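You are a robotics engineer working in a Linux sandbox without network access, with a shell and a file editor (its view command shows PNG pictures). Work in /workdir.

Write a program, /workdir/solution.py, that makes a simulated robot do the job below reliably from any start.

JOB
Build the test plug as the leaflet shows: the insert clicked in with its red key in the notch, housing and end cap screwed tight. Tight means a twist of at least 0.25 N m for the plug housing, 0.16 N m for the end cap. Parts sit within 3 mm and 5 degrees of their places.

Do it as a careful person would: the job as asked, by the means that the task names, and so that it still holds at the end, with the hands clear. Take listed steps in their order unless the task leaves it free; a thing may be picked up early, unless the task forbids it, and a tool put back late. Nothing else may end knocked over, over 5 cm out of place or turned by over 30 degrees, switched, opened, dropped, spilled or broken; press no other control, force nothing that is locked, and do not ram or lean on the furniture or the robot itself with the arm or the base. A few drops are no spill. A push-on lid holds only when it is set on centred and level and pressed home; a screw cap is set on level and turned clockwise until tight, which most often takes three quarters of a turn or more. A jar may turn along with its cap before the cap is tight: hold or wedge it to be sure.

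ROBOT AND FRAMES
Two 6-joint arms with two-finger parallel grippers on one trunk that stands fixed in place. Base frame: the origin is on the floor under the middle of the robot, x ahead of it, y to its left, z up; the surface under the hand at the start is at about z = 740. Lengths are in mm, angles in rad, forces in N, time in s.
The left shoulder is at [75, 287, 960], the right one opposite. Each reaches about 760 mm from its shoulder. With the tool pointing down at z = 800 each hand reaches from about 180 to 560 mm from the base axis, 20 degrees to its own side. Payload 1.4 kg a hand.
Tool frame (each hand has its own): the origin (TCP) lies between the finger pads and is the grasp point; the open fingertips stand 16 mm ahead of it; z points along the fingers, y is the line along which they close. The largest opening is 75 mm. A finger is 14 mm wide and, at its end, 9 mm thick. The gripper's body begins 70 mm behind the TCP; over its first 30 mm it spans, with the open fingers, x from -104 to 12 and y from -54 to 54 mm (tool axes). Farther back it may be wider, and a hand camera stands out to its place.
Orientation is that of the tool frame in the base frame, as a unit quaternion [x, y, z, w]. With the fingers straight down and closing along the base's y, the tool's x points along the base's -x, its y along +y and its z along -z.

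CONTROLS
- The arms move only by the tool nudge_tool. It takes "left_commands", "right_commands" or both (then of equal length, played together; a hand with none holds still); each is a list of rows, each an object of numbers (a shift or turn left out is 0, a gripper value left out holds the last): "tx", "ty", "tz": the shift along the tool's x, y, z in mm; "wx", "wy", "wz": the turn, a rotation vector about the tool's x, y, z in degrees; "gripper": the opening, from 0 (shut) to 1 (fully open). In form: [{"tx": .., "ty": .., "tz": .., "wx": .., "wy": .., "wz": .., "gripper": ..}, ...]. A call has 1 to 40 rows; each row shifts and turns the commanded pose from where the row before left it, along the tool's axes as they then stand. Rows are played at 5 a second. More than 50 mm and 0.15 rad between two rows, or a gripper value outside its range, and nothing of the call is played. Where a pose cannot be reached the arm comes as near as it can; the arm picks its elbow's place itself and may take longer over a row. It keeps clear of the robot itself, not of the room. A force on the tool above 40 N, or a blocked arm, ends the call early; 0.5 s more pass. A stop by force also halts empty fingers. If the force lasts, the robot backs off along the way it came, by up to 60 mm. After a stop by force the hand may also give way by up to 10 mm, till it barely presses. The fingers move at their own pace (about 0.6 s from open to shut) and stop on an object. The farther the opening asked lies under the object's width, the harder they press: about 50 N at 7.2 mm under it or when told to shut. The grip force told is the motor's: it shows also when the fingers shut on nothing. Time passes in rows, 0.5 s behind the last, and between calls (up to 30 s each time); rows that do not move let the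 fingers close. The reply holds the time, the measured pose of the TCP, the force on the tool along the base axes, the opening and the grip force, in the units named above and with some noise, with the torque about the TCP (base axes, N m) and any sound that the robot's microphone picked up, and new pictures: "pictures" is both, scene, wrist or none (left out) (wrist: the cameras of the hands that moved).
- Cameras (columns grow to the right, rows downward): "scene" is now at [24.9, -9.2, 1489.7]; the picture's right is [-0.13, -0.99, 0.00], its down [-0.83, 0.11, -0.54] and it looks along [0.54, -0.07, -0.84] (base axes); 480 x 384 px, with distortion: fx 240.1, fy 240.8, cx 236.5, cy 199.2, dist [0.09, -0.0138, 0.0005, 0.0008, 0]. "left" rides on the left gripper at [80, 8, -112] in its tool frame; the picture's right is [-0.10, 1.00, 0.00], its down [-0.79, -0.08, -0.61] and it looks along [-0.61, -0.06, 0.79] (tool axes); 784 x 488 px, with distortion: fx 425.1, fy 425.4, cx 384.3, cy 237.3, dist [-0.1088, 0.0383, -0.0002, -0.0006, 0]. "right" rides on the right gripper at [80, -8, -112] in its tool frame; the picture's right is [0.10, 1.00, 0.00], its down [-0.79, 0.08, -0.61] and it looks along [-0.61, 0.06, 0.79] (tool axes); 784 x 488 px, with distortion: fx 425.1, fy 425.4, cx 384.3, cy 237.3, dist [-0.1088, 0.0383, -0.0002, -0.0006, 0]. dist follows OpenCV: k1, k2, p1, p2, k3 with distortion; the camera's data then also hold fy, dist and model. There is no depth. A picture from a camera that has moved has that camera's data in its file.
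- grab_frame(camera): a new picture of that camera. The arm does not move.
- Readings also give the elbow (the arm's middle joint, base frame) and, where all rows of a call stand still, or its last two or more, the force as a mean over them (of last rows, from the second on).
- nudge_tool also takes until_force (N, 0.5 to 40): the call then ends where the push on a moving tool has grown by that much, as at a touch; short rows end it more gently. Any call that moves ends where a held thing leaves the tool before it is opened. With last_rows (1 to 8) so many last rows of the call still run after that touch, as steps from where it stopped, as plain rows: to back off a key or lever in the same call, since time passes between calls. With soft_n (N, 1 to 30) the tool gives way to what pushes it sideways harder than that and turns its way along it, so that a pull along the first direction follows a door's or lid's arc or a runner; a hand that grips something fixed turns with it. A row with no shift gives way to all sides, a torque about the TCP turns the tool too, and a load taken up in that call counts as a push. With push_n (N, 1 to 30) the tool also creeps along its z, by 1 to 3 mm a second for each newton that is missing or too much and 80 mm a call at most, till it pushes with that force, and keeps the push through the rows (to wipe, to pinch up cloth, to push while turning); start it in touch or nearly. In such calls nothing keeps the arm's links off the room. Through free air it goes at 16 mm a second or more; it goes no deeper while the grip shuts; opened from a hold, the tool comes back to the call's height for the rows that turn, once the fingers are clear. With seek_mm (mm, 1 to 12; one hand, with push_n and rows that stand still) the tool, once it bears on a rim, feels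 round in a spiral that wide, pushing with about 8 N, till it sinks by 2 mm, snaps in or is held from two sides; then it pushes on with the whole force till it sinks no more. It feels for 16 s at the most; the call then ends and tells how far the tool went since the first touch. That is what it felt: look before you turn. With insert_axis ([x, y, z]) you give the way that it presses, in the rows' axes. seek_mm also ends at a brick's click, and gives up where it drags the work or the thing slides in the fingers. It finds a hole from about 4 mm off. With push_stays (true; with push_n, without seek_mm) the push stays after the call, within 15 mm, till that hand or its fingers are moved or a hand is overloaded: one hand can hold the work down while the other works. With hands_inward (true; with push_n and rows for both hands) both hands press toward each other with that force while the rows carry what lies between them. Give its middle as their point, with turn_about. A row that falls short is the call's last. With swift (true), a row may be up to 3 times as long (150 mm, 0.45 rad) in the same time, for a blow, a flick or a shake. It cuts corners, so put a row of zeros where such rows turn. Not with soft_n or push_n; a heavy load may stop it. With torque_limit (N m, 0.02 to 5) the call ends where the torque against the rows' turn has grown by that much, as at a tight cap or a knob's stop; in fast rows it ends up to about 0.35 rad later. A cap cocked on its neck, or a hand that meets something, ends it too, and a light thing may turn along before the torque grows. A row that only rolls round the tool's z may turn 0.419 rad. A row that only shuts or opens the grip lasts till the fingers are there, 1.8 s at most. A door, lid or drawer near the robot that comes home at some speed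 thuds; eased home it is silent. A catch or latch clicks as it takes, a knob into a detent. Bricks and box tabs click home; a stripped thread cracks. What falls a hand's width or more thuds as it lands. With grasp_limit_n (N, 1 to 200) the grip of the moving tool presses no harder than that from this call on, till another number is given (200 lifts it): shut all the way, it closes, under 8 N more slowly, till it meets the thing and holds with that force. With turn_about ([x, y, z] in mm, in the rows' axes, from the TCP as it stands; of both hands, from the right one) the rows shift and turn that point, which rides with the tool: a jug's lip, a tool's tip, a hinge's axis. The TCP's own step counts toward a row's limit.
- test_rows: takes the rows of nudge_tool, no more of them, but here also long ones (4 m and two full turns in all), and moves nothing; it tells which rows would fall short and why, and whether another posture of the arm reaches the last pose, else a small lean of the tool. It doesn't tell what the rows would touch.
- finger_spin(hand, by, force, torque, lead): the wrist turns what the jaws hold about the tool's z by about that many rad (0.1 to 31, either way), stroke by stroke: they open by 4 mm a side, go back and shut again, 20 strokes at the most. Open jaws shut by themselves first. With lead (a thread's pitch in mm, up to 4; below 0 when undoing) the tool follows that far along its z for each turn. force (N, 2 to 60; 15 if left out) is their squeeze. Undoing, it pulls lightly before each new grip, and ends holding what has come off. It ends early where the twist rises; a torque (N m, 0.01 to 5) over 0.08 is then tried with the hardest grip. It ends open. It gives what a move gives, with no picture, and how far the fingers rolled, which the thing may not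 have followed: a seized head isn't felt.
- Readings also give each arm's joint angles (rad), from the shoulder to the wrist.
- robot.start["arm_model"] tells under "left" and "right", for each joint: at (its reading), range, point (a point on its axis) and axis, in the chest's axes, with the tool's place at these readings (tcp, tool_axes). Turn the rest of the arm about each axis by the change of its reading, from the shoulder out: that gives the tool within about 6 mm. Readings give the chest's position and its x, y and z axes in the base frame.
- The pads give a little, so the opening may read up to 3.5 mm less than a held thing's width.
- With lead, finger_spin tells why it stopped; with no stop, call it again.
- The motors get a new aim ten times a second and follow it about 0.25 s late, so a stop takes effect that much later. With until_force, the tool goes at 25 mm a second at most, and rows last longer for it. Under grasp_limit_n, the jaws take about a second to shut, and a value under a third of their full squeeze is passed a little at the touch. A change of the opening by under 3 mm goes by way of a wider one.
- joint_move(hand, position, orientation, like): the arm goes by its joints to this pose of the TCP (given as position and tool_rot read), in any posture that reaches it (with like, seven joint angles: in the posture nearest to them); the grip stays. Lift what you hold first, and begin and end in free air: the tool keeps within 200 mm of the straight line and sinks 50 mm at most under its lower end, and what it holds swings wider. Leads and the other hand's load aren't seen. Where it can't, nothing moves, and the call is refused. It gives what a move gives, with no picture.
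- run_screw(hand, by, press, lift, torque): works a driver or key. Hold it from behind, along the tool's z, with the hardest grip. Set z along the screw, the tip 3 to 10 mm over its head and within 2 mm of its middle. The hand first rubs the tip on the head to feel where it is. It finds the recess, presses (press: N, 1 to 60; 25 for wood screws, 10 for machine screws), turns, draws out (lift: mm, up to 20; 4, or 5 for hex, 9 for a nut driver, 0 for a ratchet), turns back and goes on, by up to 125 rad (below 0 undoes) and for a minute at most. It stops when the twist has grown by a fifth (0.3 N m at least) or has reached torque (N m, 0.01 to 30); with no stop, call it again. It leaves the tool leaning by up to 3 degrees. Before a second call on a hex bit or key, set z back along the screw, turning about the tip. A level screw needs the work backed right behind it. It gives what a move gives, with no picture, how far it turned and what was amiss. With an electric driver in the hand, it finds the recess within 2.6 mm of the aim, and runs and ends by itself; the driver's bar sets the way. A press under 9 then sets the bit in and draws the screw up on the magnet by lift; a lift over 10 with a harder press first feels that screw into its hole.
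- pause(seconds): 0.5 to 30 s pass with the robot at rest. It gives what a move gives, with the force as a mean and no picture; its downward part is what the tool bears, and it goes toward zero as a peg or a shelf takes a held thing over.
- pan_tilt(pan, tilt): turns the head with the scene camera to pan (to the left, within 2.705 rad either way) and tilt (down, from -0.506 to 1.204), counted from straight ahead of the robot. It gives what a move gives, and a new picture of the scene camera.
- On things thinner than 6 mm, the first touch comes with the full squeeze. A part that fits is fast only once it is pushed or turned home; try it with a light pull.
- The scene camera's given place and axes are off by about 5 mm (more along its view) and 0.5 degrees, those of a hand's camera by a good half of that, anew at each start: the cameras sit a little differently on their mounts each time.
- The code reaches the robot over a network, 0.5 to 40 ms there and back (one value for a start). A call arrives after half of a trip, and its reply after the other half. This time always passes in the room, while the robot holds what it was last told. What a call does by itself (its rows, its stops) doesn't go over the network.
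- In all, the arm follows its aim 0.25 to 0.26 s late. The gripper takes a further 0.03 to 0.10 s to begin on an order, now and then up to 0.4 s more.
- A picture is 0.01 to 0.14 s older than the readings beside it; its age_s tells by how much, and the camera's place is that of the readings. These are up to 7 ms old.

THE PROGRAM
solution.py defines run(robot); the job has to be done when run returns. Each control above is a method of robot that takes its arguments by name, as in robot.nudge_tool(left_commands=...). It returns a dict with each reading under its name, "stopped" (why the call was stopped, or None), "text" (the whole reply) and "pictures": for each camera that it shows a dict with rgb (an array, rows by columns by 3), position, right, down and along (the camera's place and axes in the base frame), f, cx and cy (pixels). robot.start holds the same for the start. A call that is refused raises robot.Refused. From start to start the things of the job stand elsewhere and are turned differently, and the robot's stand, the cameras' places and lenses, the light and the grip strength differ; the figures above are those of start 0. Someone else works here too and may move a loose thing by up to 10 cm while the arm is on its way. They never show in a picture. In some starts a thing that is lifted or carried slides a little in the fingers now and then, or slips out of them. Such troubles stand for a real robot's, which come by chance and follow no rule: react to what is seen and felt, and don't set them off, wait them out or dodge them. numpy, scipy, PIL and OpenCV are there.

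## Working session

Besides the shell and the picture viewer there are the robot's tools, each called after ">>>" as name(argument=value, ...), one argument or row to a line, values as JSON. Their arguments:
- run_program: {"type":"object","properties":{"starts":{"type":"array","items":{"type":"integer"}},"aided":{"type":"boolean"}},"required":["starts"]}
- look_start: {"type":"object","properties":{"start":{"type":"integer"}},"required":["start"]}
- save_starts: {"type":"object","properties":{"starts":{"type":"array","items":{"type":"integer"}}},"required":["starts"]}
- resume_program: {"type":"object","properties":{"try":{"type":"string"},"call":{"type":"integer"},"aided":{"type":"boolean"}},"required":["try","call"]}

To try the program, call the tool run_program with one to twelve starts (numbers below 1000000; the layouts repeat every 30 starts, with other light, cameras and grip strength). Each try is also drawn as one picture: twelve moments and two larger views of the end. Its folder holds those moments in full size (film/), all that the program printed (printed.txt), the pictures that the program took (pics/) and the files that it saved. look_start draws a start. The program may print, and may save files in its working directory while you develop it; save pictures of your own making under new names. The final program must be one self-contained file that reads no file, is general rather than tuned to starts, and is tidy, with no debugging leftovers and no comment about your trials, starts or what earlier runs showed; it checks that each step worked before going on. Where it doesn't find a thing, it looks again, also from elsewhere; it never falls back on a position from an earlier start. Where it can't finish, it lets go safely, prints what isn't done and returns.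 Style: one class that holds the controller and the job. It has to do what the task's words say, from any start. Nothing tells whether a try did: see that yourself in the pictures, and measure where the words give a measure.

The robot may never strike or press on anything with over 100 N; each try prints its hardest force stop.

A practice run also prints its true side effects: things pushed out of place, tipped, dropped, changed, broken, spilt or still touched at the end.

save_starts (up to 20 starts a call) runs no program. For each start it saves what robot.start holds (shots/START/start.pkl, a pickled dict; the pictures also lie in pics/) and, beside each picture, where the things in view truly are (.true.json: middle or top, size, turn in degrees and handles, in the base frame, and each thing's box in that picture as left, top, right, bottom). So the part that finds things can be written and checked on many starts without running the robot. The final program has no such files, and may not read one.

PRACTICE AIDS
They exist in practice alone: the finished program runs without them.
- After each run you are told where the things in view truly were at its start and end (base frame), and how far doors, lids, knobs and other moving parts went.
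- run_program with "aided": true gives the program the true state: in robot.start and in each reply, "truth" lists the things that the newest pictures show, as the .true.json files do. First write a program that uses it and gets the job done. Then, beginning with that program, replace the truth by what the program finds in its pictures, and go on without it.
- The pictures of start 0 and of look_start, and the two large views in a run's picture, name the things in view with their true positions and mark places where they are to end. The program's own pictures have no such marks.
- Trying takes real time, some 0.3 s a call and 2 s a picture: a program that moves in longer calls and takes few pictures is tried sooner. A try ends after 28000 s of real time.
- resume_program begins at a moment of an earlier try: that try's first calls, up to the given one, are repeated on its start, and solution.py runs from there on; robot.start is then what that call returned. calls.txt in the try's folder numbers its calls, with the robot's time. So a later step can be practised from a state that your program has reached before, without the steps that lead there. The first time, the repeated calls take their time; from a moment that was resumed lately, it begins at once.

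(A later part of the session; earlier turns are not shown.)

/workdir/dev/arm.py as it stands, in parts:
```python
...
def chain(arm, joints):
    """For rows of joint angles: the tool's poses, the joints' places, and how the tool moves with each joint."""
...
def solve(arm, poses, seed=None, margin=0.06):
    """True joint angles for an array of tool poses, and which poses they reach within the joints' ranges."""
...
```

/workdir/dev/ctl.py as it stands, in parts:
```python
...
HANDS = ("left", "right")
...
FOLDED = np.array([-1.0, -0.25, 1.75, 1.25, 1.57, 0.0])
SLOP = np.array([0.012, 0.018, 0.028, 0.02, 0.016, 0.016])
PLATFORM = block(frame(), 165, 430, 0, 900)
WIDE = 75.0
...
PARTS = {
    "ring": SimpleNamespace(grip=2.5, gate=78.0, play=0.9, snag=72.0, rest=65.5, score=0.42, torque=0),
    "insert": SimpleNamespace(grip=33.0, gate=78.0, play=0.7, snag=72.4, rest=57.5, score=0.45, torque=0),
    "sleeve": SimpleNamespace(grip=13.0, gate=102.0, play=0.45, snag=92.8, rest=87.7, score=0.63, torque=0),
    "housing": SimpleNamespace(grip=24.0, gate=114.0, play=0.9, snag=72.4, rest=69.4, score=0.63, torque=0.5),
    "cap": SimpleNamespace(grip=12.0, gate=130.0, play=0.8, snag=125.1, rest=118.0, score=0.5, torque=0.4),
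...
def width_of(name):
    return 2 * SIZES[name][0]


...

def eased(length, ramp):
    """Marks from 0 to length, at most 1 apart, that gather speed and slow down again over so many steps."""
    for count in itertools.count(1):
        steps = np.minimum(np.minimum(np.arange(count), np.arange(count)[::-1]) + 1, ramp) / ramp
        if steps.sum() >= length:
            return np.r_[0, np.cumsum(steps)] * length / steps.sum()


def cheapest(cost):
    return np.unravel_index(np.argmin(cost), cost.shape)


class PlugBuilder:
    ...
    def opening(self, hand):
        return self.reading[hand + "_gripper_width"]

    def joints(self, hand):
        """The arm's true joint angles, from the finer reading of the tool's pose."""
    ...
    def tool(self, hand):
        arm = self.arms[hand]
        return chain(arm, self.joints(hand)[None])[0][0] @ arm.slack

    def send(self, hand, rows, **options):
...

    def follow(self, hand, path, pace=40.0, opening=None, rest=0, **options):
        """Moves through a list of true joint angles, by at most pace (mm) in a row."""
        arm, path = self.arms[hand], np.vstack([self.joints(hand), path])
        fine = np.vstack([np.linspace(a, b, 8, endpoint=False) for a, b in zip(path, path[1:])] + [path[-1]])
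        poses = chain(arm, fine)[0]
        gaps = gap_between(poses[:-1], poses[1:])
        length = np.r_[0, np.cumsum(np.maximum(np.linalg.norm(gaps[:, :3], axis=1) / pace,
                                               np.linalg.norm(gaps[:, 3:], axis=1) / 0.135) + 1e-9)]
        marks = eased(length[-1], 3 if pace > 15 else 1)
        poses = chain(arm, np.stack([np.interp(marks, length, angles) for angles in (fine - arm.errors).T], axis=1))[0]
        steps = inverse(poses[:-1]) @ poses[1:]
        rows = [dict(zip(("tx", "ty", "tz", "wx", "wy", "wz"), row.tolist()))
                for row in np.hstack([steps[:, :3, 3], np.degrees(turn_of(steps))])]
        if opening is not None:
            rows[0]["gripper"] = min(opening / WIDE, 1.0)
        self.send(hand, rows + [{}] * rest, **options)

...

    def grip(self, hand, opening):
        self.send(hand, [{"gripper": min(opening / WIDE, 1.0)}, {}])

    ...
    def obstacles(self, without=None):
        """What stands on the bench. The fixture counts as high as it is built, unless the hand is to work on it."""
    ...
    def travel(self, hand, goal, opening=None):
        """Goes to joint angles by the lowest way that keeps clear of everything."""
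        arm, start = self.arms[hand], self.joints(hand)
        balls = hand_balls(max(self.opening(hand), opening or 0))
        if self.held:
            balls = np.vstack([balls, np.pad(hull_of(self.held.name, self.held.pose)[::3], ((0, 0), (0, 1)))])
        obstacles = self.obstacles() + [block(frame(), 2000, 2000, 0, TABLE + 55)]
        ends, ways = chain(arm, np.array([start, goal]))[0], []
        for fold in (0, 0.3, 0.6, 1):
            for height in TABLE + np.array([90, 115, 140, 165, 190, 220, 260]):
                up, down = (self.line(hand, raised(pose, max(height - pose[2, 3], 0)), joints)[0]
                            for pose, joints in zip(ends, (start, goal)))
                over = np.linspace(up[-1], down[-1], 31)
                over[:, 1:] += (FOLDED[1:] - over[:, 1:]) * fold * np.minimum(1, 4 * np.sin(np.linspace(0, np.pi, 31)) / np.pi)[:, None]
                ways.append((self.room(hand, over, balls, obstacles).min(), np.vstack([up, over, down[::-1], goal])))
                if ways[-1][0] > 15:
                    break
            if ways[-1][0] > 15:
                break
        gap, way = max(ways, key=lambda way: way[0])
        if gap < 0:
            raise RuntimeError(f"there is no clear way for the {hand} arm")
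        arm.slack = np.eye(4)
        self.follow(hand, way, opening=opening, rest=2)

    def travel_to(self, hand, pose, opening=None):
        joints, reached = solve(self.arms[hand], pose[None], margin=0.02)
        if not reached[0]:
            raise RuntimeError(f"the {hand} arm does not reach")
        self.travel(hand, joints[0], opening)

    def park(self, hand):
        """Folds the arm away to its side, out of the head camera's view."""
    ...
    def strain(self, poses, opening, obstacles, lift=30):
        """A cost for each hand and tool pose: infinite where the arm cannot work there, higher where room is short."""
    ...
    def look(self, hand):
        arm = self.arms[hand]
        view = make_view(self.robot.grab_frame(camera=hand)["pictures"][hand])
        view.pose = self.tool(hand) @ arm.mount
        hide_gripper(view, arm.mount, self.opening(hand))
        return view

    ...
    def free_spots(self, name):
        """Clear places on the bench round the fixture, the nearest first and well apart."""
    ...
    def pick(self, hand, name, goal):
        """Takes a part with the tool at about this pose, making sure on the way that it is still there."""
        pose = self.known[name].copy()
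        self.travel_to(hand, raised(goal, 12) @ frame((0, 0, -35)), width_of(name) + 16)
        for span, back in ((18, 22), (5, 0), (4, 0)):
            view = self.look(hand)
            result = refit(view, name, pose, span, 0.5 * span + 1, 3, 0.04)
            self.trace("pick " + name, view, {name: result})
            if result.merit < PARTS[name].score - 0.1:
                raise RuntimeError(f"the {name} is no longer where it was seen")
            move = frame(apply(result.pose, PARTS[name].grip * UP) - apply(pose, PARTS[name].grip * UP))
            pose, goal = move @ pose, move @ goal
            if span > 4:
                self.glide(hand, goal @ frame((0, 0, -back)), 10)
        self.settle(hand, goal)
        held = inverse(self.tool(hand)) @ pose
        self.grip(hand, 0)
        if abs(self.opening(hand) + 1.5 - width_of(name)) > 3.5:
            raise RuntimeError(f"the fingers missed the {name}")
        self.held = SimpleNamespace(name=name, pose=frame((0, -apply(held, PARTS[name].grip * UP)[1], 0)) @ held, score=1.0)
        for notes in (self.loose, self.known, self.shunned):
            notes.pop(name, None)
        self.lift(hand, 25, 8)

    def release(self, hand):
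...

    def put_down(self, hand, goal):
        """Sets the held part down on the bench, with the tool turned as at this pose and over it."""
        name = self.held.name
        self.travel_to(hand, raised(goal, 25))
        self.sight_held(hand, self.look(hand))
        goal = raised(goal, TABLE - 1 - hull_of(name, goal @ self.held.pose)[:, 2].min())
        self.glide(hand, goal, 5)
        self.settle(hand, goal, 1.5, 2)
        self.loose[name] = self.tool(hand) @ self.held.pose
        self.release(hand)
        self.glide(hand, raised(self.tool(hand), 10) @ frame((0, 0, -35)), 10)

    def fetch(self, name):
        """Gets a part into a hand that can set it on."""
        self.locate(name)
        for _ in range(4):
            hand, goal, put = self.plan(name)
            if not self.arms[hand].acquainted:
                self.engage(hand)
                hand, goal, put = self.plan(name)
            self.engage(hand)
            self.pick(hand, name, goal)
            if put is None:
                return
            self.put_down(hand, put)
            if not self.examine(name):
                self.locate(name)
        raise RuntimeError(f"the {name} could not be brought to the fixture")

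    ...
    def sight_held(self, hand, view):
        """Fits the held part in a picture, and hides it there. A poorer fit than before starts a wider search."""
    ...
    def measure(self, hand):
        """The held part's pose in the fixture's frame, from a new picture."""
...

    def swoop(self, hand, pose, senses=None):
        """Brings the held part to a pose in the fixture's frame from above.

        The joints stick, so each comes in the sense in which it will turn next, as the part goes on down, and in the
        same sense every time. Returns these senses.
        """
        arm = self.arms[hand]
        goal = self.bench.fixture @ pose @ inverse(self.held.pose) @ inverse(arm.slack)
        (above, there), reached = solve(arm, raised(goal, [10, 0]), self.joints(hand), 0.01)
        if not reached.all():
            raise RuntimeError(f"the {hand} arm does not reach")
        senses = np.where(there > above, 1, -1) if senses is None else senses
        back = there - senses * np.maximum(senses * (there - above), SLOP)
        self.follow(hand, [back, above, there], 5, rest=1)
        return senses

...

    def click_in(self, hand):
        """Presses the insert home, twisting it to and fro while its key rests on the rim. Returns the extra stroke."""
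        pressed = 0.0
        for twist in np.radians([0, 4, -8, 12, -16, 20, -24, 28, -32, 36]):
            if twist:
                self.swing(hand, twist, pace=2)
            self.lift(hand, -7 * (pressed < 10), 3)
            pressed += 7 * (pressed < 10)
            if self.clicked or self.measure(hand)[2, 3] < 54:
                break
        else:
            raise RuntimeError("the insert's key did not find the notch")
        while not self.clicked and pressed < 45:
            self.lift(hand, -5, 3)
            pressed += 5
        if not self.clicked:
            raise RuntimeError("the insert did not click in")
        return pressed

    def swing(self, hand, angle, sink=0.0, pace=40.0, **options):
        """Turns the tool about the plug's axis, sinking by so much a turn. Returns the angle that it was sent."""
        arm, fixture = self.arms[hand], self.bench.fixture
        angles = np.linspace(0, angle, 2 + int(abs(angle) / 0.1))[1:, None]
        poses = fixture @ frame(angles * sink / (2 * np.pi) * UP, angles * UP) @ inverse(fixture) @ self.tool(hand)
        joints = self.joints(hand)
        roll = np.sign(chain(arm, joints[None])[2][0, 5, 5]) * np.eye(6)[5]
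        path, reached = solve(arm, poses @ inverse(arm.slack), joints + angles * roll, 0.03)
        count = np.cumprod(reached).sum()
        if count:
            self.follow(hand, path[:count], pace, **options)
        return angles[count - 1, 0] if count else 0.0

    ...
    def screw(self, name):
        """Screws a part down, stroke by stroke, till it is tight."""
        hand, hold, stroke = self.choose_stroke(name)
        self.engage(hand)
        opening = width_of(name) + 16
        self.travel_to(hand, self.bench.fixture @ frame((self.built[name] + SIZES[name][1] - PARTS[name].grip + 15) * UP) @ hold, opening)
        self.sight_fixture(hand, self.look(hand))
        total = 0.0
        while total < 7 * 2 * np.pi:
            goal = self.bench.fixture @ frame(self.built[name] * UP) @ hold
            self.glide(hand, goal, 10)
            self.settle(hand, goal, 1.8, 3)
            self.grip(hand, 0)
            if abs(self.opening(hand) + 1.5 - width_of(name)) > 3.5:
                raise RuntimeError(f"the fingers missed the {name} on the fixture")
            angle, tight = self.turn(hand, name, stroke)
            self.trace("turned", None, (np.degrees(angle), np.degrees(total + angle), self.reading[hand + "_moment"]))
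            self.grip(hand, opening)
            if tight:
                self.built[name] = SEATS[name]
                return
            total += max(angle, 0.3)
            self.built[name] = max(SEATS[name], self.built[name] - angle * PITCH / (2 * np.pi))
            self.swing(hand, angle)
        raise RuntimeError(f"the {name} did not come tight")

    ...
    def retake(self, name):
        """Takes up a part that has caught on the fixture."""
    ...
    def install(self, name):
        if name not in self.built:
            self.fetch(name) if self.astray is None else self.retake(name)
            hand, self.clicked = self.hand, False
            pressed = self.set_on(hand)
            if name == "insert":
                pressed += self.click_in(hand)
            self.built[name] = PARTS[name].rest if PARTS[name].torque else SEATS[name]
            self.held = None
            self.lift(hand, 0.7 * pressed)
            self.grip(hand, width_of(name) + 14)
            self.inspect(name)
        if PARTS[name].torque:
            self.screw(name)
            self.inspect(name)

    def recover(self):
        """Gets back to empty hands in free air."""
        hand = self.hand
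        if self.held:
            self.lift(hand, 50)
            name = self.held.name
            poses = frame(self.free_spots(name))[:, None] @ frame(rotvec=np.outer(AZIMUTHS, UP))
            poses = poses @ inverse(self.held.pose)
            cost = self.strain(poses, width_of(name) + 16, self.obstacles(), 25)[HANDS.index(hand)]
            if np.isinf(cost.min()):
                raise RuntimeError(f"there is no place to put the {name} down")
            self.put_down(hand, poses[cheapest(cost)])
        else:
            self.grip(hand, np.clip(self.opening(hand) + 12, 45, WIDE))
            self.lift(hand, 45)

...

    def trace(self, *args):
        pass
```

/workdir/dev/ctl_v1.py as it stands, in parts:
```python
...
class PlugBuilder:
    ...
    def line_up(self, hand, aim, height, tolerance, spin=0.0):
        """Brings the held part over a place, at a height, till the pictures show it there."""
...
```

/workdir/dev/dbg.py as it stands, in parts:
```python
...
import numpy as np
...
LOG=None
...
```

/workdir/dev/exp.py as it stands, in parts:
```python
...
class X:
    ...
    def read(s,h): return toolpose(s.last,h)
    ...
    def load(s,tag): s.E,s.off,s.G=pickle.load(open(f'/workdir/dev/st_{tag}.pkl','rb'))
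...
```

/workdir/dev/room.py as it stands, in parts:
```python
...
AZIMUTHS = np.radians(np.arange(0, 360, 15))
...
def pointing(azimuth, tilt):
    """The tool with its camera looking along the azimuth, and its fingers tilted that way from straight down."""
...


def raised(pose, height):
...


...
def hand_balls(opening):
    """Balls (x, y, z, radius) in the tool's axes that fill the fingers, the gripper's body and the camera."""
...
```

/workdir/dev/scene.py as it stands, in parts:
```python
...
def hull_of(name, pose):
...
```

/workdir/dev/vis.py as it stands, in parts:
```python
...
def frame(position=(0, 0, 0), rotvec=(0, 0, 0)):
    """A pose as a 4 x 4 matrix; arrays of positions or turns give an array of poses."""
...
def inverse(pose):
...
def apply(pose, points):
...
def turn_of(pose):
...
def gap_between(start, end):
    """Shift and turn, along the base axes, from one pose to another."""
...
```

```bash
cd /workdir; cut -c1-170 runs/039_start5/out.txt | head -50; cat runs/040_start5/printed.txt | head -20
```

```text
== ring call 3 t 9 setbacks 0
12 examine housing l h 0.74/1.00 [ 334.9 -160.1  741.6] [ 0.1 -0.3] s 0.48/1.00 [ 294.3 -202.2  744.3] [18.5 11.7]  f0.84/1.00 f0.80/0.99 f0.80/0.95
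21 examine sleeve r h 0.39/1.00 [ 625.6 -145.7  752. ] [ 16.2 -11.7] s 0.54/1.00 [ 603.  -155.   744.4] [-0.3  0.6]  f0.80/1.00 f0.73/0.92 f0.83/0.97
23 examine sleeve r h 0.36/1.00 [ 580.2 -172.3  738.5] [ 3.2 -1.8] s 0.70/1.00 [ 599.5 -151.1  745.7] [-1.1 -1.3] 
25 examine ring r r 0.65/1.00 [ 523.7 -178.3  755.3] [-0.7 -0.5] 
25 plan ring 0.0 right az 285 tilt 0 
27 pick ring r r 0.62/1.00 [ 523.2 -180.3  754.6] [-0.4  0.6] 
29 pick ring r r 0.62/1.00 [ 523.2 -180.1  754.3] [-0.4  1. ] 
31 pick ring r r 0.53/1.00 [ 523.  -180.   754.6] [-0.4  0.6] 
35    at [-1.1 -1.1 99.5] [6.  3.5]   h0.69/0.80 f0.76/0.59 G [ 1.  -0.4  5.6]
37    at [ 0.3 -2.2 83.7] [-0.1  1. ]   h0.66/0.80 f0.86/0.49 G [ 1.  -0.4  5.6]
39    at [-0.  -0.8 77.4] [0.1 0.1]   h0.65/0.80 f0.88/0.47 G [ 0.9 -0.3  5.9]
41    at [ 0.4 -1.5 74.6] [ 0.8 -0.5]   h0.64/0.80 f0.88/0.46 G [ 0.4 -0.3  6.4]
43    at [ 0.5  0.3 82. ] [ 0.9 -1.3]   h0.68/0.80 f0.88/0.46 G [ 0.7 -0.3  6.1]
45    at [-0.4  0.6 82.7] [-0.  -0.1]   h0.65/0.80 f0.88/0.48 G [ 0.6 -0.3  6.1]
47    at [-0.5  1.9 77.5] [ 0.5 -0.7]   h0.64/0.80 f0.89/0.46 G [ 1.  -0.3  5.7]
49    at [ 0.3 -1.4 79.5] [-0.2  0.4]   h0.64/0.80 f0.88/0.49 G [ 0.9 -0.4  5.7]
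51    at [-0.7  0.4 78.5] [-0.1  0.5]   h0.63/0.80 f0.88/0.47 G [ 0.8 -0.3  5.8]
53    at [-0.9  1.  73.1] [-0.   0.9]   h0.55/0.80 f0.89/0.46 G [ 0.9 -0.4  5.7]
55    at [-0.8  2.5 81.1] [ 0.2 -0. ]   h0.65/0.80 f0.88/0.47 G [ 0.9 -0.3  5.7]
57    at [ 0.  -1.5 87.5] [-0.1 -0.1]   h0.67/0.80 f0.86/0.50 G [ 1.3 -0.4  5.3]
59    at [ 0.5 -0.7 76.4] [0.1 0.2]   h0.64/0.80 f0.89/0.47 G [ 1.  -0.3  5.6]
61    at [ 0.6 -0.9 75.1] [ 0.2 -0.7]   h0.62/0.80 f0.89/0.47 G [ 0.8 -0.3  5.9]
63    at [ 0.4 -0.4 80. ] [ 0.1 -1.1]   h0.65/0.80 f0.88/0.48 G [ 0.7 -0.3  6. ]
65    at [ 0.4  1.3 82.2] [0.5 0.1]   h0.64/0.80 f0.87/0.48 G [ 0.9 -0.3  5.8]
67    at [-1.  -1.4 79.9] [0.2 0.2]   h0.63/0.80 f0.89/0.48 G [ 1.1 -0.3  5.6]
69    at [ 0.5  1.8 74.7] [-0.7 -0.8]   h0.60/0.80 f0.88/0.47 G [ 0.9 -0.1  6.2]
71    at [-0.7  1.1 78.7] [0.1 0.3]   h0.66/0.80 f0.88/0.48 G [ 0.9 -0.3  5.8]
73    at [-0.5 -1.8 81.7] [0.1 0.4]   h0.64/0.80 f0.87/0.50 G [ 1.  -0.4  5.7]
75    at [-0.4 -1.5 75.5] [0.1 0.1]   h0.61/0.80 f0.89/0.49 G [ 0.9 -0.3  5.8]
77    at [-0.5 -0.9 83.3] [ 0.  -0.7]   h0.66/0.80 f0.87/0.49 G [ 1.  -0.4  5.6]
79    at [-0.1 -0.9 85. ] [0.1 0.1]   h0.64/0.80 f0.86/0.50 G [ 1.1 -0.4  5.5]
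81    at [-0.1 -1.1 79.4] [0.3 0.2]   h0.62/0.80 f0.88/0.49 G [ 1.1 -0.3  5.5]
83    at [ 0.2 -1.7 74.6] [ 0.6 -0.9]   h0.62/0.80 f0.88/0.49 G [ 0.6 -0.3  6.2]
85    at [ 0.1 -0.4 81.2] [ 0.7 -1.6]   h0.63/0.80 f0.88/0.49 G [ 0.9 -0.3  5.9]
87    at [-0.   0.1 82. ] [ 0.2 -0.2]   h0.62/0.80 f0.88/0.50 G [ 1.  -0.4  5.7]
89    at [-1.  -0.4 80.3] [-0.3  0.2]   h0.64/0.80 f0.88/0.52 G [ 1.  -0.4  5.6]
91    at [-1.2 -0.9 75.4] [ 0.4 -0.6]   h0.62/0.80 f0.88/0.52 G [ 1.1 -0.4  5.8]
93    at [-1.3  0.8 84.6] [ 0.3 -1.5]   h0.65/0.80 f0.88/0.50 G [ 1.4 -0.4  5.3]
95    at [-0.3  0.4 85.5] [ 0.7 -0.1]   h0.65/0.79 f0.87/0.53 G [ 1.8 -0.4  4.9]
97    at [ 0.3  1.1 78.7] [0.4 0.3]   h0.62/0.79 f0.89/0.52 G [ 1.8 -0.4  4.8]
99    at [ 0.6  0.1 74.7] [ 1.9 -2.4]   h0.57/0.79 f0.88/0.52 G [ 1.3 -0.3  5.4]
101    at [ 0.5  0.8 79.8] [ 1.7 -3.3]   h0.61/0.79 f0.89/0.53 G [ 1.3 -0.4  5.5]
103    at [ 2.6  2.  89.1] [-0.4 -0.7]   h0.65/0.79 f0.86/0.61 G [ 1.6 -0.4  5.1]
105    at [ 2.3  2.5 89.2] [-0.3 -0.6]   h0.68/0.78 f0.86/0.61 G [ 1.9 -0.4  4.9]
107    at [ 2.3  2.8 89.3] [ 0.2 -0.4]   h0.67/0.78 f0.87/0.61 G [ 2.1 -0.4  4.7]
109    at [ 2.   2.9 89.6] [-0.4 -0.3]   h0.66/0.78 f0.86/0.62 G [ 2.2 -0.5  4.5]
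111    at [ 1.9  2.9 89.6] [-0.4 -0.1]   h0.65/0.78 f0.86/0.61 G [ 2.2 -0.4  4.4]
113    at [ 1.9  2.8 89.6] [-0.3 -0.1]   h0.64/0.78 f0.86/0.61 G [ 2.3 -0.5  4.4]
115    at [ 1.9  2.8 89.7] [-0.4  0. ]   h0.65/0.78 f0.87/0.61 G [ 2.2 -0.5  4.4]
430 fast mean [-1.   1.6  2.4] sd [0.51, 0.41, 0.38, 0.13, 0.16, 0.07] [2.  1.3 3.  2.1 3.3 2.3]
430 r.7 mean [0.6 0.8 0.5] sd [0.55, 0.43, 0.73, 0.15, 0.11, 0.06] [1.5 1.6 3.6 2.8 2.5 0.9]
430 r.8 mean [-0.3 -1.2 -0.1] sd [0.51, 0.28, 0.83, 0.07, 0.06, 0.11] [0.4 2.4 5.5 3.8 0.9 2.2]
430 slow mean [-0.6  1.2 -0.1] sd [0.33, 0.25, 0.25, 0.12, 0.07, 0.07] [1.3 2.5 4.1 3.2 1.9 1.7]
330 fast mean [0.4 1.7 2.7] sd [0.43, 0.47, 0.37, 0.12, 0.12, 0.08] [0.8 2.9 4.3 2.7 2.5 1.4]
330 r.7 mean [-0.1  0.   0.2] sd [0.35, 0.72, 0.61, 0.14, 0.09, 0.18] [0.9 2.6 5.8 3.5 2.  3.3]
330 r.8 mean [-0.1 -0.   0.2] sd [0.25, 0.24, 0.34, 0.11, 0.09, 0.06] [0.8 1.  1.9 1.5 2.  1.4]
330 slow mean [ 0.2 -0.   0.3] sd [0.39, 0.4, 0.52, 0.1, 0.09, 0.05] [0.2 2.6 4.8 3.6 0.9 1. ]
```

```bash
cd /workdir; cat > dev/meta.py <<'E'
import pickle
def metas(run):
    out=[]
    with open(f'/workdir/runs/{run}/meta.pkl','rb') as f:
        while True:
            try: out.append(pickle.load(f))
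            except EOFError: return out
E
cat > /tmp/a.py <<'E'
import sys;sys.path.insert(0,'/workdir/dev')
from meta import *;from room import *
np.set_printoptions(precision=1,suppress=True,linewidth=170)
for m in metas('039_start5'):
    if m['n'] in (31,35,37,53,99,101,103,115):
        T=m['cam']@inverse(m['mount']);print(m['n'],T[:3,3],np.degrees(T[:2,2]),m['truth'].get('ring'))
m=metas('039_start5')[20];print(m['fixture'][:3,3],{k:v.get('middle',v.get('top')) for k,v in m['truth'].items()})
E
python3 /tmp/a.py | cut -c1-330
```

```text
31 [ 522.8 -180.4  767. ] [-0.3 -0. ] {'name': 'sealing ring', 'centre': [523.0, -170.0, 757.0], 'size': [42.0, 42.0, 4.0], 'yaw': -135.0, 'tilt': 0, 'foot_top_z': [755.0, 759.0]}
35 [429.1 -75.4 848.1] [ 0.4 -0.2] {'name': 'sealing ring', 'centre': [426.0, -70.0, 842.0], 'size': [42.0, 42.0, 4.0], 'yaw': 0.0, 'tilt': 7, 'foot_top_z': [837.0, 847.0]}
37 [428.9 -74.9 831.9] [-6.   1.5] {'name': 'sealing ring', 'centre': [426.0, -67.0, 826.0], 'size': [42.0, 42.0, 4.0], 'yaw': 0.0, 'tilt': 2, 'foot_top_z': [823.0, 829.0]}
53 [428.3 -76.8 821.1] [-5.9  3.2] {'name': 'sealing ring', 'centre': [424.0, -70.0, 816.0], 'size': [42.0, 42.0, 4.0], 'yaw': 1.0, 'tilt': 1, 'foot_top_z': [813.0, 818.0]}
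99 [427.5 -74.6 822.5] [-3.8  8.2] {'name': 'sealing ring', 'centre': [424.0, -68.0, 817.0], 'size': [42.0, 42.0, 4.0], 'yaw': 1.0, 'tilt': 3, 'foot_top_z': [814.0, 820.0]}
101 [426.3 -76.7 829.3] [-4.4  7.8] {'name': 'sealing ring', 'centre': [424.0, -69.0, 822.0], 'size': [42.0, 42.0, 4.0], 'yaw': 1.0, 'tilt': 3, 'foot_top_z': [819.0, 826.0]}
103 [425.8 -75.8 836.4] [-3.6 11.4] {'name': 'sealing ring', 'centre': [421.0, -68.0, 831.0], 'size': [42.0, 42.0, 4.0], 'yaw': 1.0, 'tilt': 1, 'foot_top_z': [829.0, 834.0]}
115 [424.5 -75.7 839.4] [-2.5 12.7] {'name': 'sealing ring', 'centre': [422.0, -68.0, 831.0], 'size': [42.0, 42.0, 4.0], 'yaw': 0.0, 'tilt': 2, 'foot_top_z': [828.0, 834.0]}
[427.2 -76.3 742.8] {'ring': None, 'sleeve': None, 'insert': None, 'housing': None, 'cap': None, 'peg board': None, 'leaflet': None}
```

```bash
cd /workdir; cp dev/ctl.py dev/ctl_v2.py; cat > /tmp/ed.py <<'E'
import re
p='/workdir/dev/ctl.py';s=open(p).read()
def rep(a,b,n=1):
    global s
    assert s.count(a)==n,(s.count(a),a)
    s=s.replace(a,b)
def between(a,b,new):
    global s
    i=s.index(a);j=s.index(b,i);s=s[:i]+new+s[j:]
rep("SLOP = np.array([0.012, 0.018, 0.028, 0.02, 0.016, 0.016])","SLOP = np.array([0.016, 0.025, 0.038, 0.028, 0.022, 0.022])")
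between("def eased(","def cheapest(",'''def eased(length, last):
    """Marks from 0 to length, at most 1 apart, that gather speed and slow down again to steps of last."""
    for count in itertools.count(1):
        index = np.minimum(np.arange(count), 30)
        steps = np.minimum(last * np.minimum(2.0 ** index, 1.3 ** index[::-1]), 1)
        if steps.sum() >= length:
            return np.r_[0, np.cumsum(steps)] * length / steps.sum()


def rows_along(arm, path, pace, finish):
    """Rows that lead through a list of true joint angles, by at most pace (mm) each and by finish at the end."""
    fine = np.vstack([np.linspace(a, b, 8, endpoint=False) for a, b in zip(path, path[1:])] + [path[-1]])
    poses = chain(arm, fine)[0]
    gaps = gap_between(poses[:-1], poses[1:])
    length = np.r_[0, np.cumsum(np.maximum(np.linalg.norm(gaps[:, :3], axis=1) / pace,
                                           np.linalg.norm(gaps[:, 3:], axis=1) / min(0.135, pace / 100)) + 1e-9)]
    marks = eased(length[-1], finish / pace)
    poses = chain(arm, np.stack([np.interp(marks, length, angles) for angles in (fine - arm.errors).T], axis=1))[0]
    steps = inverse(poses[:-1]) @ poses[1:]
    return [dict(zip(("tx", "ty", "tz", "wx", "wy", "wz"), row.tolist()))
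            for row in np.hstack([steps[:, :3, 3], np.degrees(turn_of(steps))])]


def partway(start, end, part):
    """The poses at a part (or parts) of the straight way from one pose to another."""
    step = np.asarray(part)[..., None] * gap_between(start, end)
    return frame(start[:3, 3] + step[..., :3], step[..., 3:]) @ frame(rotvec=turn_of(start))


''')
between("    def follow(","    def grip(",'''    def follow(self, hand, path, pace=40.0, finish=4.0, opening=None, rest=0, **options):
        """Moves through a list of true joint angles."""
        rows = rows_along(self.arms[hand], np.vstack([self.joints(hand), path]), pace, finish)
        if opening is not None:
            rows[0]["gripper"] = min(opening / WIDE, 1.0)
        self.send(hand, rows + [{}] * rest, **options)

    def line(self, hand, goal, start=None):
        """Joint angles along the straight way to a pose, as far as the arm can follow it, and whether it can."""
        arm, seed = self.arms[hand], self.joints(hand) if start is None else start
        here = chain(arm, seed[None])[0][0]
        gap = gap_between(here, goal)
        count = 2 + int(max(np.linalg.norm(gap[:3]) / 15, np.linalg.norm(gap[3:]) / 0.1))
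        path, reached = solve(arm, partway(here, goal, np.linspace(0, 1, count)[1:]), seed, 0.01)
        return path, reached.all()

    def glide(self, hand, goal, pace=8.0):
        path, reached = self.line(hand, goal @ inverse(self.arms[hand].slack))
        if not reached:
            raise RuntimeError(f"the {hand} arm does not reach")
        self.follow(hand, path, pace, 0.8)

    def swoop(self, hand, goal, senses=None, slop=SLOP):
        """Comes to a pose slowly from above.

        The joints stick, so each comes in the sense in which it will turn next, as the tool goes on down, and in the
        same sense every time. Returns these senses.
        """
        arm, here = self.arms[hand], self.joints(hand)
        (above, there), reached = solve(arm, raised(goal @ inverse(arm.slack), [15, 0]), here, 0.01)
        if not reached.all():
            raise RuntimeError(f"the {hand} arm does not reach")
        senses = np.where(there > above, 1, -1) if senses is None else senses
        back = there - senses * np.maximum(senses * (there - above), slop)
        self.send(hand, rows_along(arm, [here, back], 7, 3) + rows_along(arm, [back, above, there], 3, 0.5) + [{}])
        return senses

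    def settle(self, hand, goal, tolerance=1.5, tries=4):
        """Makes up for what the soft joints have left of the way to a pose."""
        for _ in range(tries):
            gap, nearer = gap_between(self.tool(hand), goal), partway(self.tool(hand), goal, 0.9)
            if np.linalg.norm(gap * (0.7, 0.7, 1, 30, 30, 30)) < tolerance:
                return
            if gap[2] > 0.7 * tolerance:
                self.swoop(hand, nearer, slop=0)
            else:
                self.glide(hand, nearer, 3)

    def lift(self, hand, height, pace=12.0):
        goal = raised(self.tool(hand) @ inverse(self.arms[hand].slack), height)
        self.follow(hand, self.line(hand, goal)[0], pace, pace / 3)

''')
rep("self.glide(hand, goal @ frame((0, 0, -back)), 10)","self.glide(hand, goal @ frame((0, 0, -back)))")
rep("score=1.0)","score=1.0, tries=0)")
between("    def put_down(","    def fetch(",'''    def lowered(self, poses, floor=TABLE):
        """Tool poses moved up or down till the held part, or else a fingertip, is just on the floor."""
        tips = hand_balls(width_of(self.held.name))[:8, :3] + UP
        points = np.vstack([hull_of(self.held.name, self.held.pose), tips])
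        return raised(poses, floor - apply(poses, points)[..., 2].min(axis=-1))

    def put_down(self, hand, goal):
        """Sets the held part down on the bench, with the tool turned as at this pose and over it."""
        name = self.held.name
        self.travel_to(hand, raised(goal, 25))
        self.sight_held(hand, self.look(hand))
        goal = self.lowered(goal, TABLE - 1.5)
        self.glide(hand, goal, 5)
        self.settle(hand, goal, 2.5, 2)
        self.loose[name] = self.tool(hand) @ self.held.pose
        self.release(hand)
        self.glide(hand, raised(self.tool(hand), 10) @ frame((0, 0, -35)))

''')
between("    def swoop(self, hand, pose","    def click_in(",'''    def line_up(self, hand, goal, pose, senses):
        """Brings the held part from one pose in the fixture's frame to another. Returns the pose reached, and senses."""
        name = self.held.name
        for gain in (1, 1, 0.7, 0.6, 0.6, 0.6, 0.6):
            senses = self.swoop(hand, self.bench.fixture @ partway(pose, goal, gain) @ inverse(self.held.pose), senses)
            pose = self.measure(hand)
            gap = gap_between(pose, goal)
            if gain < 1 and np.linalg.norm(gap[:3]) > 6:
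                raise RuntimeError(f"the {name} could not be lined up")
            if (np.hypot(*gap[:2]) < PARTS[name].play and abs(gap[2]) < 3 and np.hypot(*gap[3:5]) < 0.03
                    and (name != "insert" or abs(gap[5]) < 0.025)):
                break
        return pose, senses

    def set_on(self, hand):
        """Lowers the held part into its place. Where it catches, it is lifted and lined up anew."""
        name, part = self.held.name, PARTS[self.held.name]
        self.held.tries += 1
        spins = frame(rotvec=np.outer([0] if name == "insert" else AZIMUTHS, UP))
        poses = self.bench.fixture @ frame(part.rest * UP) @ spins @ inverse(self.held.pose)
        cost = self.strain(poses, width_of(name) + 14, self.obstacles("plug"), part.gate + 15 - part.rest)[HANDS.index(hand)]
        if np.isinf(cost.min()):
            raise RuntimeError(f"the {name} does not sit right in the fingers")
        best = np.argmin(cost + 0.3 * sum(np.minimum(np.roll(cost, step), 2) for step in (-1, 1, 2, 3)))
        self.travel_to(hand, raised(poses[best], part.gate + 12 - part.rest))
        aim, senses, beyond = np.zeros(2), None, 0.5 if name == "ring" else 3.0
        for attempt in range(7):
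            place = np.r_[aim + self.random.normal(0, 0.1 * max(attempt - 1, 0), 2), part.gate]
            start, senses = self.line_up(hand, frame(place) @ spins[best], self.measure(hand), senses)
            stroke = start[2, 3] - part.rest + beyond
            self.lift(hand, -stroke, 2.5)
            pose = self.measure(hand)
            if pose[2, 3] < (part.rest + part.snag) / 2 + 0.5:
                return beyond
            drift = pose[:2, 3] - start[:2, 3]
            aim += (-np.clip(drift, -2, 2) - aim) / (1 + 0.5 * attempt)
            self.lift(hand, stroke + 12, 5)
        raise RuntimeError(f"the {name} would not go on")

''')
rep("self.follow(hand, path[:count], pace, **options)","self.follow(hand, path[:count], pace, pace / 2.5, **options)")
rep("""            self.glide(hand, goal, 10)
            self.settle(hand, goal, 1.8, 3)""","""            self.glide(hand, goal)
            self.settle(hand, goal, 2.5, 3)""")
rep("""            self.fetch(name) if self.astray is None else self.retake(name)
""","""            if self.astray is not None:
                self.retake(name)
            elif not self.held:
                self.fetch(name)
""")
between("    def recover(","    def trace(",'''    def put_away(self):
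        hand, name = self.hand, self.held.name
        poses = frame(self.free_spots(name))[:, None] @ frame(rotvec=np.outer(AZIMUTHS, UP))
        standing, level = poses @ inverse(self.held.pose), poses @ pointing(0, 0) @ frame(-self.held.pose[:3, 3])
        for poses in (self.lowered(standing), self.lowered(level)):
            cost = self.strain(poses, width_of(name) + 16, self.obstacles(), 25)[HANDS.index(hand)]
            if np.isfinite(cost.min()):
                return self.put_down(hand, poses[cheapest(cost)])
        raise RuntimeError(f"there is no place to put the {name} down")

    def recover(self):
        """Gets back to free air. A held part is put down, unless it has failed to go on only once."""
        hand = self.hand
        if not self.held:
            self.grip(hand, np.clip(self.opening(hand) + 12, 45, WIDE))
        self.lift(hand, np.clip(TABLE + 210 - self.tool(hand)[2, 3], 0, 50), 8)
        if self.held and self.held.tries != 1:
            self.put_away()

    def leave(self):
        """Empties the hand and folds the arm away."""
        if self.held:
            self.put_away()
        self.park(self.hand)

    def attempt(self, step, tries):
        """Runs a step till it works, recovering in between. Returns the last trouble, or None."""
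        for self.setbacks in range(tries):
            try:
                if self.setbacks:
                    self.recover()
                step()
                return None
            except (RuntimeError, self.robot.Refused) as error:
                trouble = str(error)
                self.trace("ERROR", None, trouble)
        return trouble

    def build(self):
        trouble, todo = self.attempt(self.find_bench, 2), list(PARTS)
        while todo and not trouble:
            trouble = self.attempt(lambda: self.install(todo[0]), 8)
            todo = todo[not trouble:]
        if self.attempt(self.leave, 4) and self.held:
            self.attempt(lambda: self.release(self.hand), 1)
        if trouble:
            print(f"Not done: {', '.join(todo)} ({trouble}).")

''')
rep("self.follow(hand, way, opening=opening, rest=2)","self.follow(hand, way, opening=opening, rest=1)")
open(p,'w').write(s)
E
python3 /tmp/ed.py && grep -n "pace=2\|, 3)$\|glide(" dev/ctl.py; cat > solution.py <<'E'
import sys; sys.path.insert(0,'/workdir/dev')
from full import run
E
python3 -c "
import sys;sys.path.insert(0,'dev')
from ctl import *
print(np.diff(eased(15/3,.5/3))*3, np.diff(eased(300/40,.1))*40,len(eased(0,.1)))"
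```

```text
137:    def glide(self, hand, goal, pace=8.0):
167:                self.glide(hand, nearer, 3)
548:                self.glide(hand, goal @ frame((0, 0, -back)))
575:        self.glide(hand, goal, 5)
579:        self.glide(hand, raised(self.tool(hand), 10) @ frame((0, 0, -35)))
610:        hide(view, hull_of(held.name, inverse(view.pose) @ tool @ held.pose), 3)
666:                self.swing(hand, twist, pace=2)
667:            self.lift(hand, -7 * (pressed < 10), 3)
674:            self.lift(hand, -5, 3)
734:            self.glide(hand, goal)
735:            self.settle(hand, goal, 2.5, 3)
754:        hide(rest, hull_of(name, inverse(view.pose) @ pose), 3)
[0.49047114 0.98094229 1.96188457 2.94282686 2.36741053 1.82108502
 1.40083463 1.0775651  0.82889623 0.63761249 0.49047114] [ 3.89534517  7.79069034 15.58138067 31.16276135 38.95345168 38.95345168
 38.95345168 31.77552723 24.44271325 18.80208712 14.46314394 11.12549534
  8.55807333  6.58313333  5.06394872  3.89534517] 2
```

>>> run_program(
  starts=[5,8,17,2],
  aided=true,
)

```text
start 5: the program ran to its end; ended at 313 s after 122 calls; force stops 0; side effects: plug insert is still touched; picture: runs/041_start5/film.png
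truly, at the start (base frame, mm): sealing ring middle [523.0, -170.0, 757.0], turned -135.0 degrees; spacer sleeve middle [595.0, -141.0, 757.0], turned 97.0 degrees; contact insert middle [520.0, 1.0, 765.0], turned 0.0 degrees; plug housing middle [325.0, -159.0, 771.0], turned -175.0 degrees; end cap middle [462.0, -324.0, 750.0], turned -8.0 degrees; peg board middle [523.0, -170.0, 747.0], turned -135.0 degrees; leaflet middle [693.0, -320.0, 873.0], turned -140.0 degrees
truly, at the end (base frame, mm): contact insert middle [439.0, 62.0, 788.0], turned -16.0 degrees; plug housing middle [325.0, -159.0, 771.0], turned -175.0 degrees; end cap middle [462.0, -324.0, 750.0], turned -8.0 degrees; peg board middle [523.0, -170.0, 747.0], turned -135.0 degrees
CRASH

start 8: the program ran to its end; ended at 419 s after 109 calls; force stops 0; side effects: plug insert is still touched; picture: runs/041_start8/film.png
truly, at the start (base frame, mm): sealing ring middle [428.0, -91.0, 757.0], turned -140.0 degrees; spacer sleeve middle [385.0, -184.0, 755.0], turned 92.0 degrees; contact insert middle [292.0, -123.0, 753.0], turned 39.0 degrees; plug housing middle [432.0, -226.0, 771.0], turned 32.0 degrees; end cap middle [571.0, 161.0, 750.0], turned -166.0 degrees; peg board middle [428.0, -91.0, 747.0], turned -140.0 degrees; leaflet middle [645.0, -236.0, 873.0], turned -133.0 degrees
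truly, at the end (base frame, mm): sealing ring middle [424.0, 71.0, 804.0], turned -79.0 degrees; spacer sleeve middle [391.0, -188.0, 754.0], turned 94.0 degrees; contact insert middle [503.0, 149.0, 794.0], turned 84.0 degrees; plug housing middle [432.0, -226.0, 771.0], turned 32.0 degrees; end cap middle [571.0, 161.0, 750.0], turned -166.0 degrees; peg board middle [428.0, -90.0, 747.0], turned -137.0 degrees; terminal block middle [322.0, -614.0, 753.0], turned -140.0 degrees; bench bin middle [354.0, -650.0, 782.0], turned -135.0 degrees; terminal block middle [386.0, -687.0, 753.0], turned -130.0 degrees; leaflet middle [645.0, -236.0, 873.0], turned -133.0 degrees
CRASH

start 17: the program ran to its end; ended at 949 s after 261 calls; force stops 0; side effects: none; picture: runs/041_start17/film.png
truly, at the start (base frame, mm): sealing ring middle [523.0, -170.0, 757.0], turned -135.0 degrees; spacer sleeve middle [605.0, -190.0, 751.0], turned -91.0 degrees; contact insert middle [524.0, -78.0, 765.0], turned -73.0 degrees; plug housing middle [352.0, -134.0, 771.0], turned 84.0 degrees; end cap middle [692.0, -28.0, 750.0], turned -24.0 degrees; peg board middle [523.0, -170.0, 747.0], turned -135.0 degrees; leaflet middle [730.0, -262.0, 873.0], turned -131.0 degrees
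truly, at the end (base frame, mm): sealing ring middle [441.0, -78.0, 802.0], turned 63.0 degrees; spacer sleeve middle [605.0, -190.0, 751.0], turned -91.0 degrees; contact insert middle [524.0, -78.0, 765.0], turned -73.0 degrees; plug housing middle [352.0, -134.0, 771.0], turned 84.0 degrees; end cap middle [692.0, -28.0, 750.0], turned -24.0 degrees; bench bin middle [354.0, -792.0, 782.0], turned -135.0 degrees
Not done: ring, insert, sleeve, housing, cap (the ring was not found).

start 2: the program ran to its end; ended at 174 s after 57 calls; force stops 0; side effects: plug insert is still touched; picture: runs/041_start2/film.png
truly, at the start (base frame, mm): sealing ring middle [523.0, 170.0, 757.0], turned -45.0 degrees; spacer sleeve middle [486.0, 21.0, 751.0], turned -19.0 degrees; contact insert middle [689.0, -73.0, 765.0], turned -172.0 degrees; plug housing middle [412.0, 332.0, 771.0], turned -51.0 degrees; end cap middle [315.0, 101.0, 750.0], turned 65.0 degrees; peg board middle [523.0, 170.0, 747.0], turned -45.0 degrees
truly, at the end (base frame, mm): sealing ring middle [425.0, 71.0, 804.0], turned 178.0 degrees; spacer sleeve middle [486.0, 21.0, 751.0], turned -19.0 degrees; contact insert middle [346.0, 162.0, 791.0], turned 172.0 degrees; plug housing middle [412.0, 332.0, 771.0], turned -51.0 degrees; end cap middle [315.0, 101.0, 750.0], turned 65.0 degrees; peg board middle [523.0, 170.0, 747.0], turned -45.0 degrees; leaflet middle [763.0, 251.0, 873.0], turned -37.0 degrees
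CRASH
```

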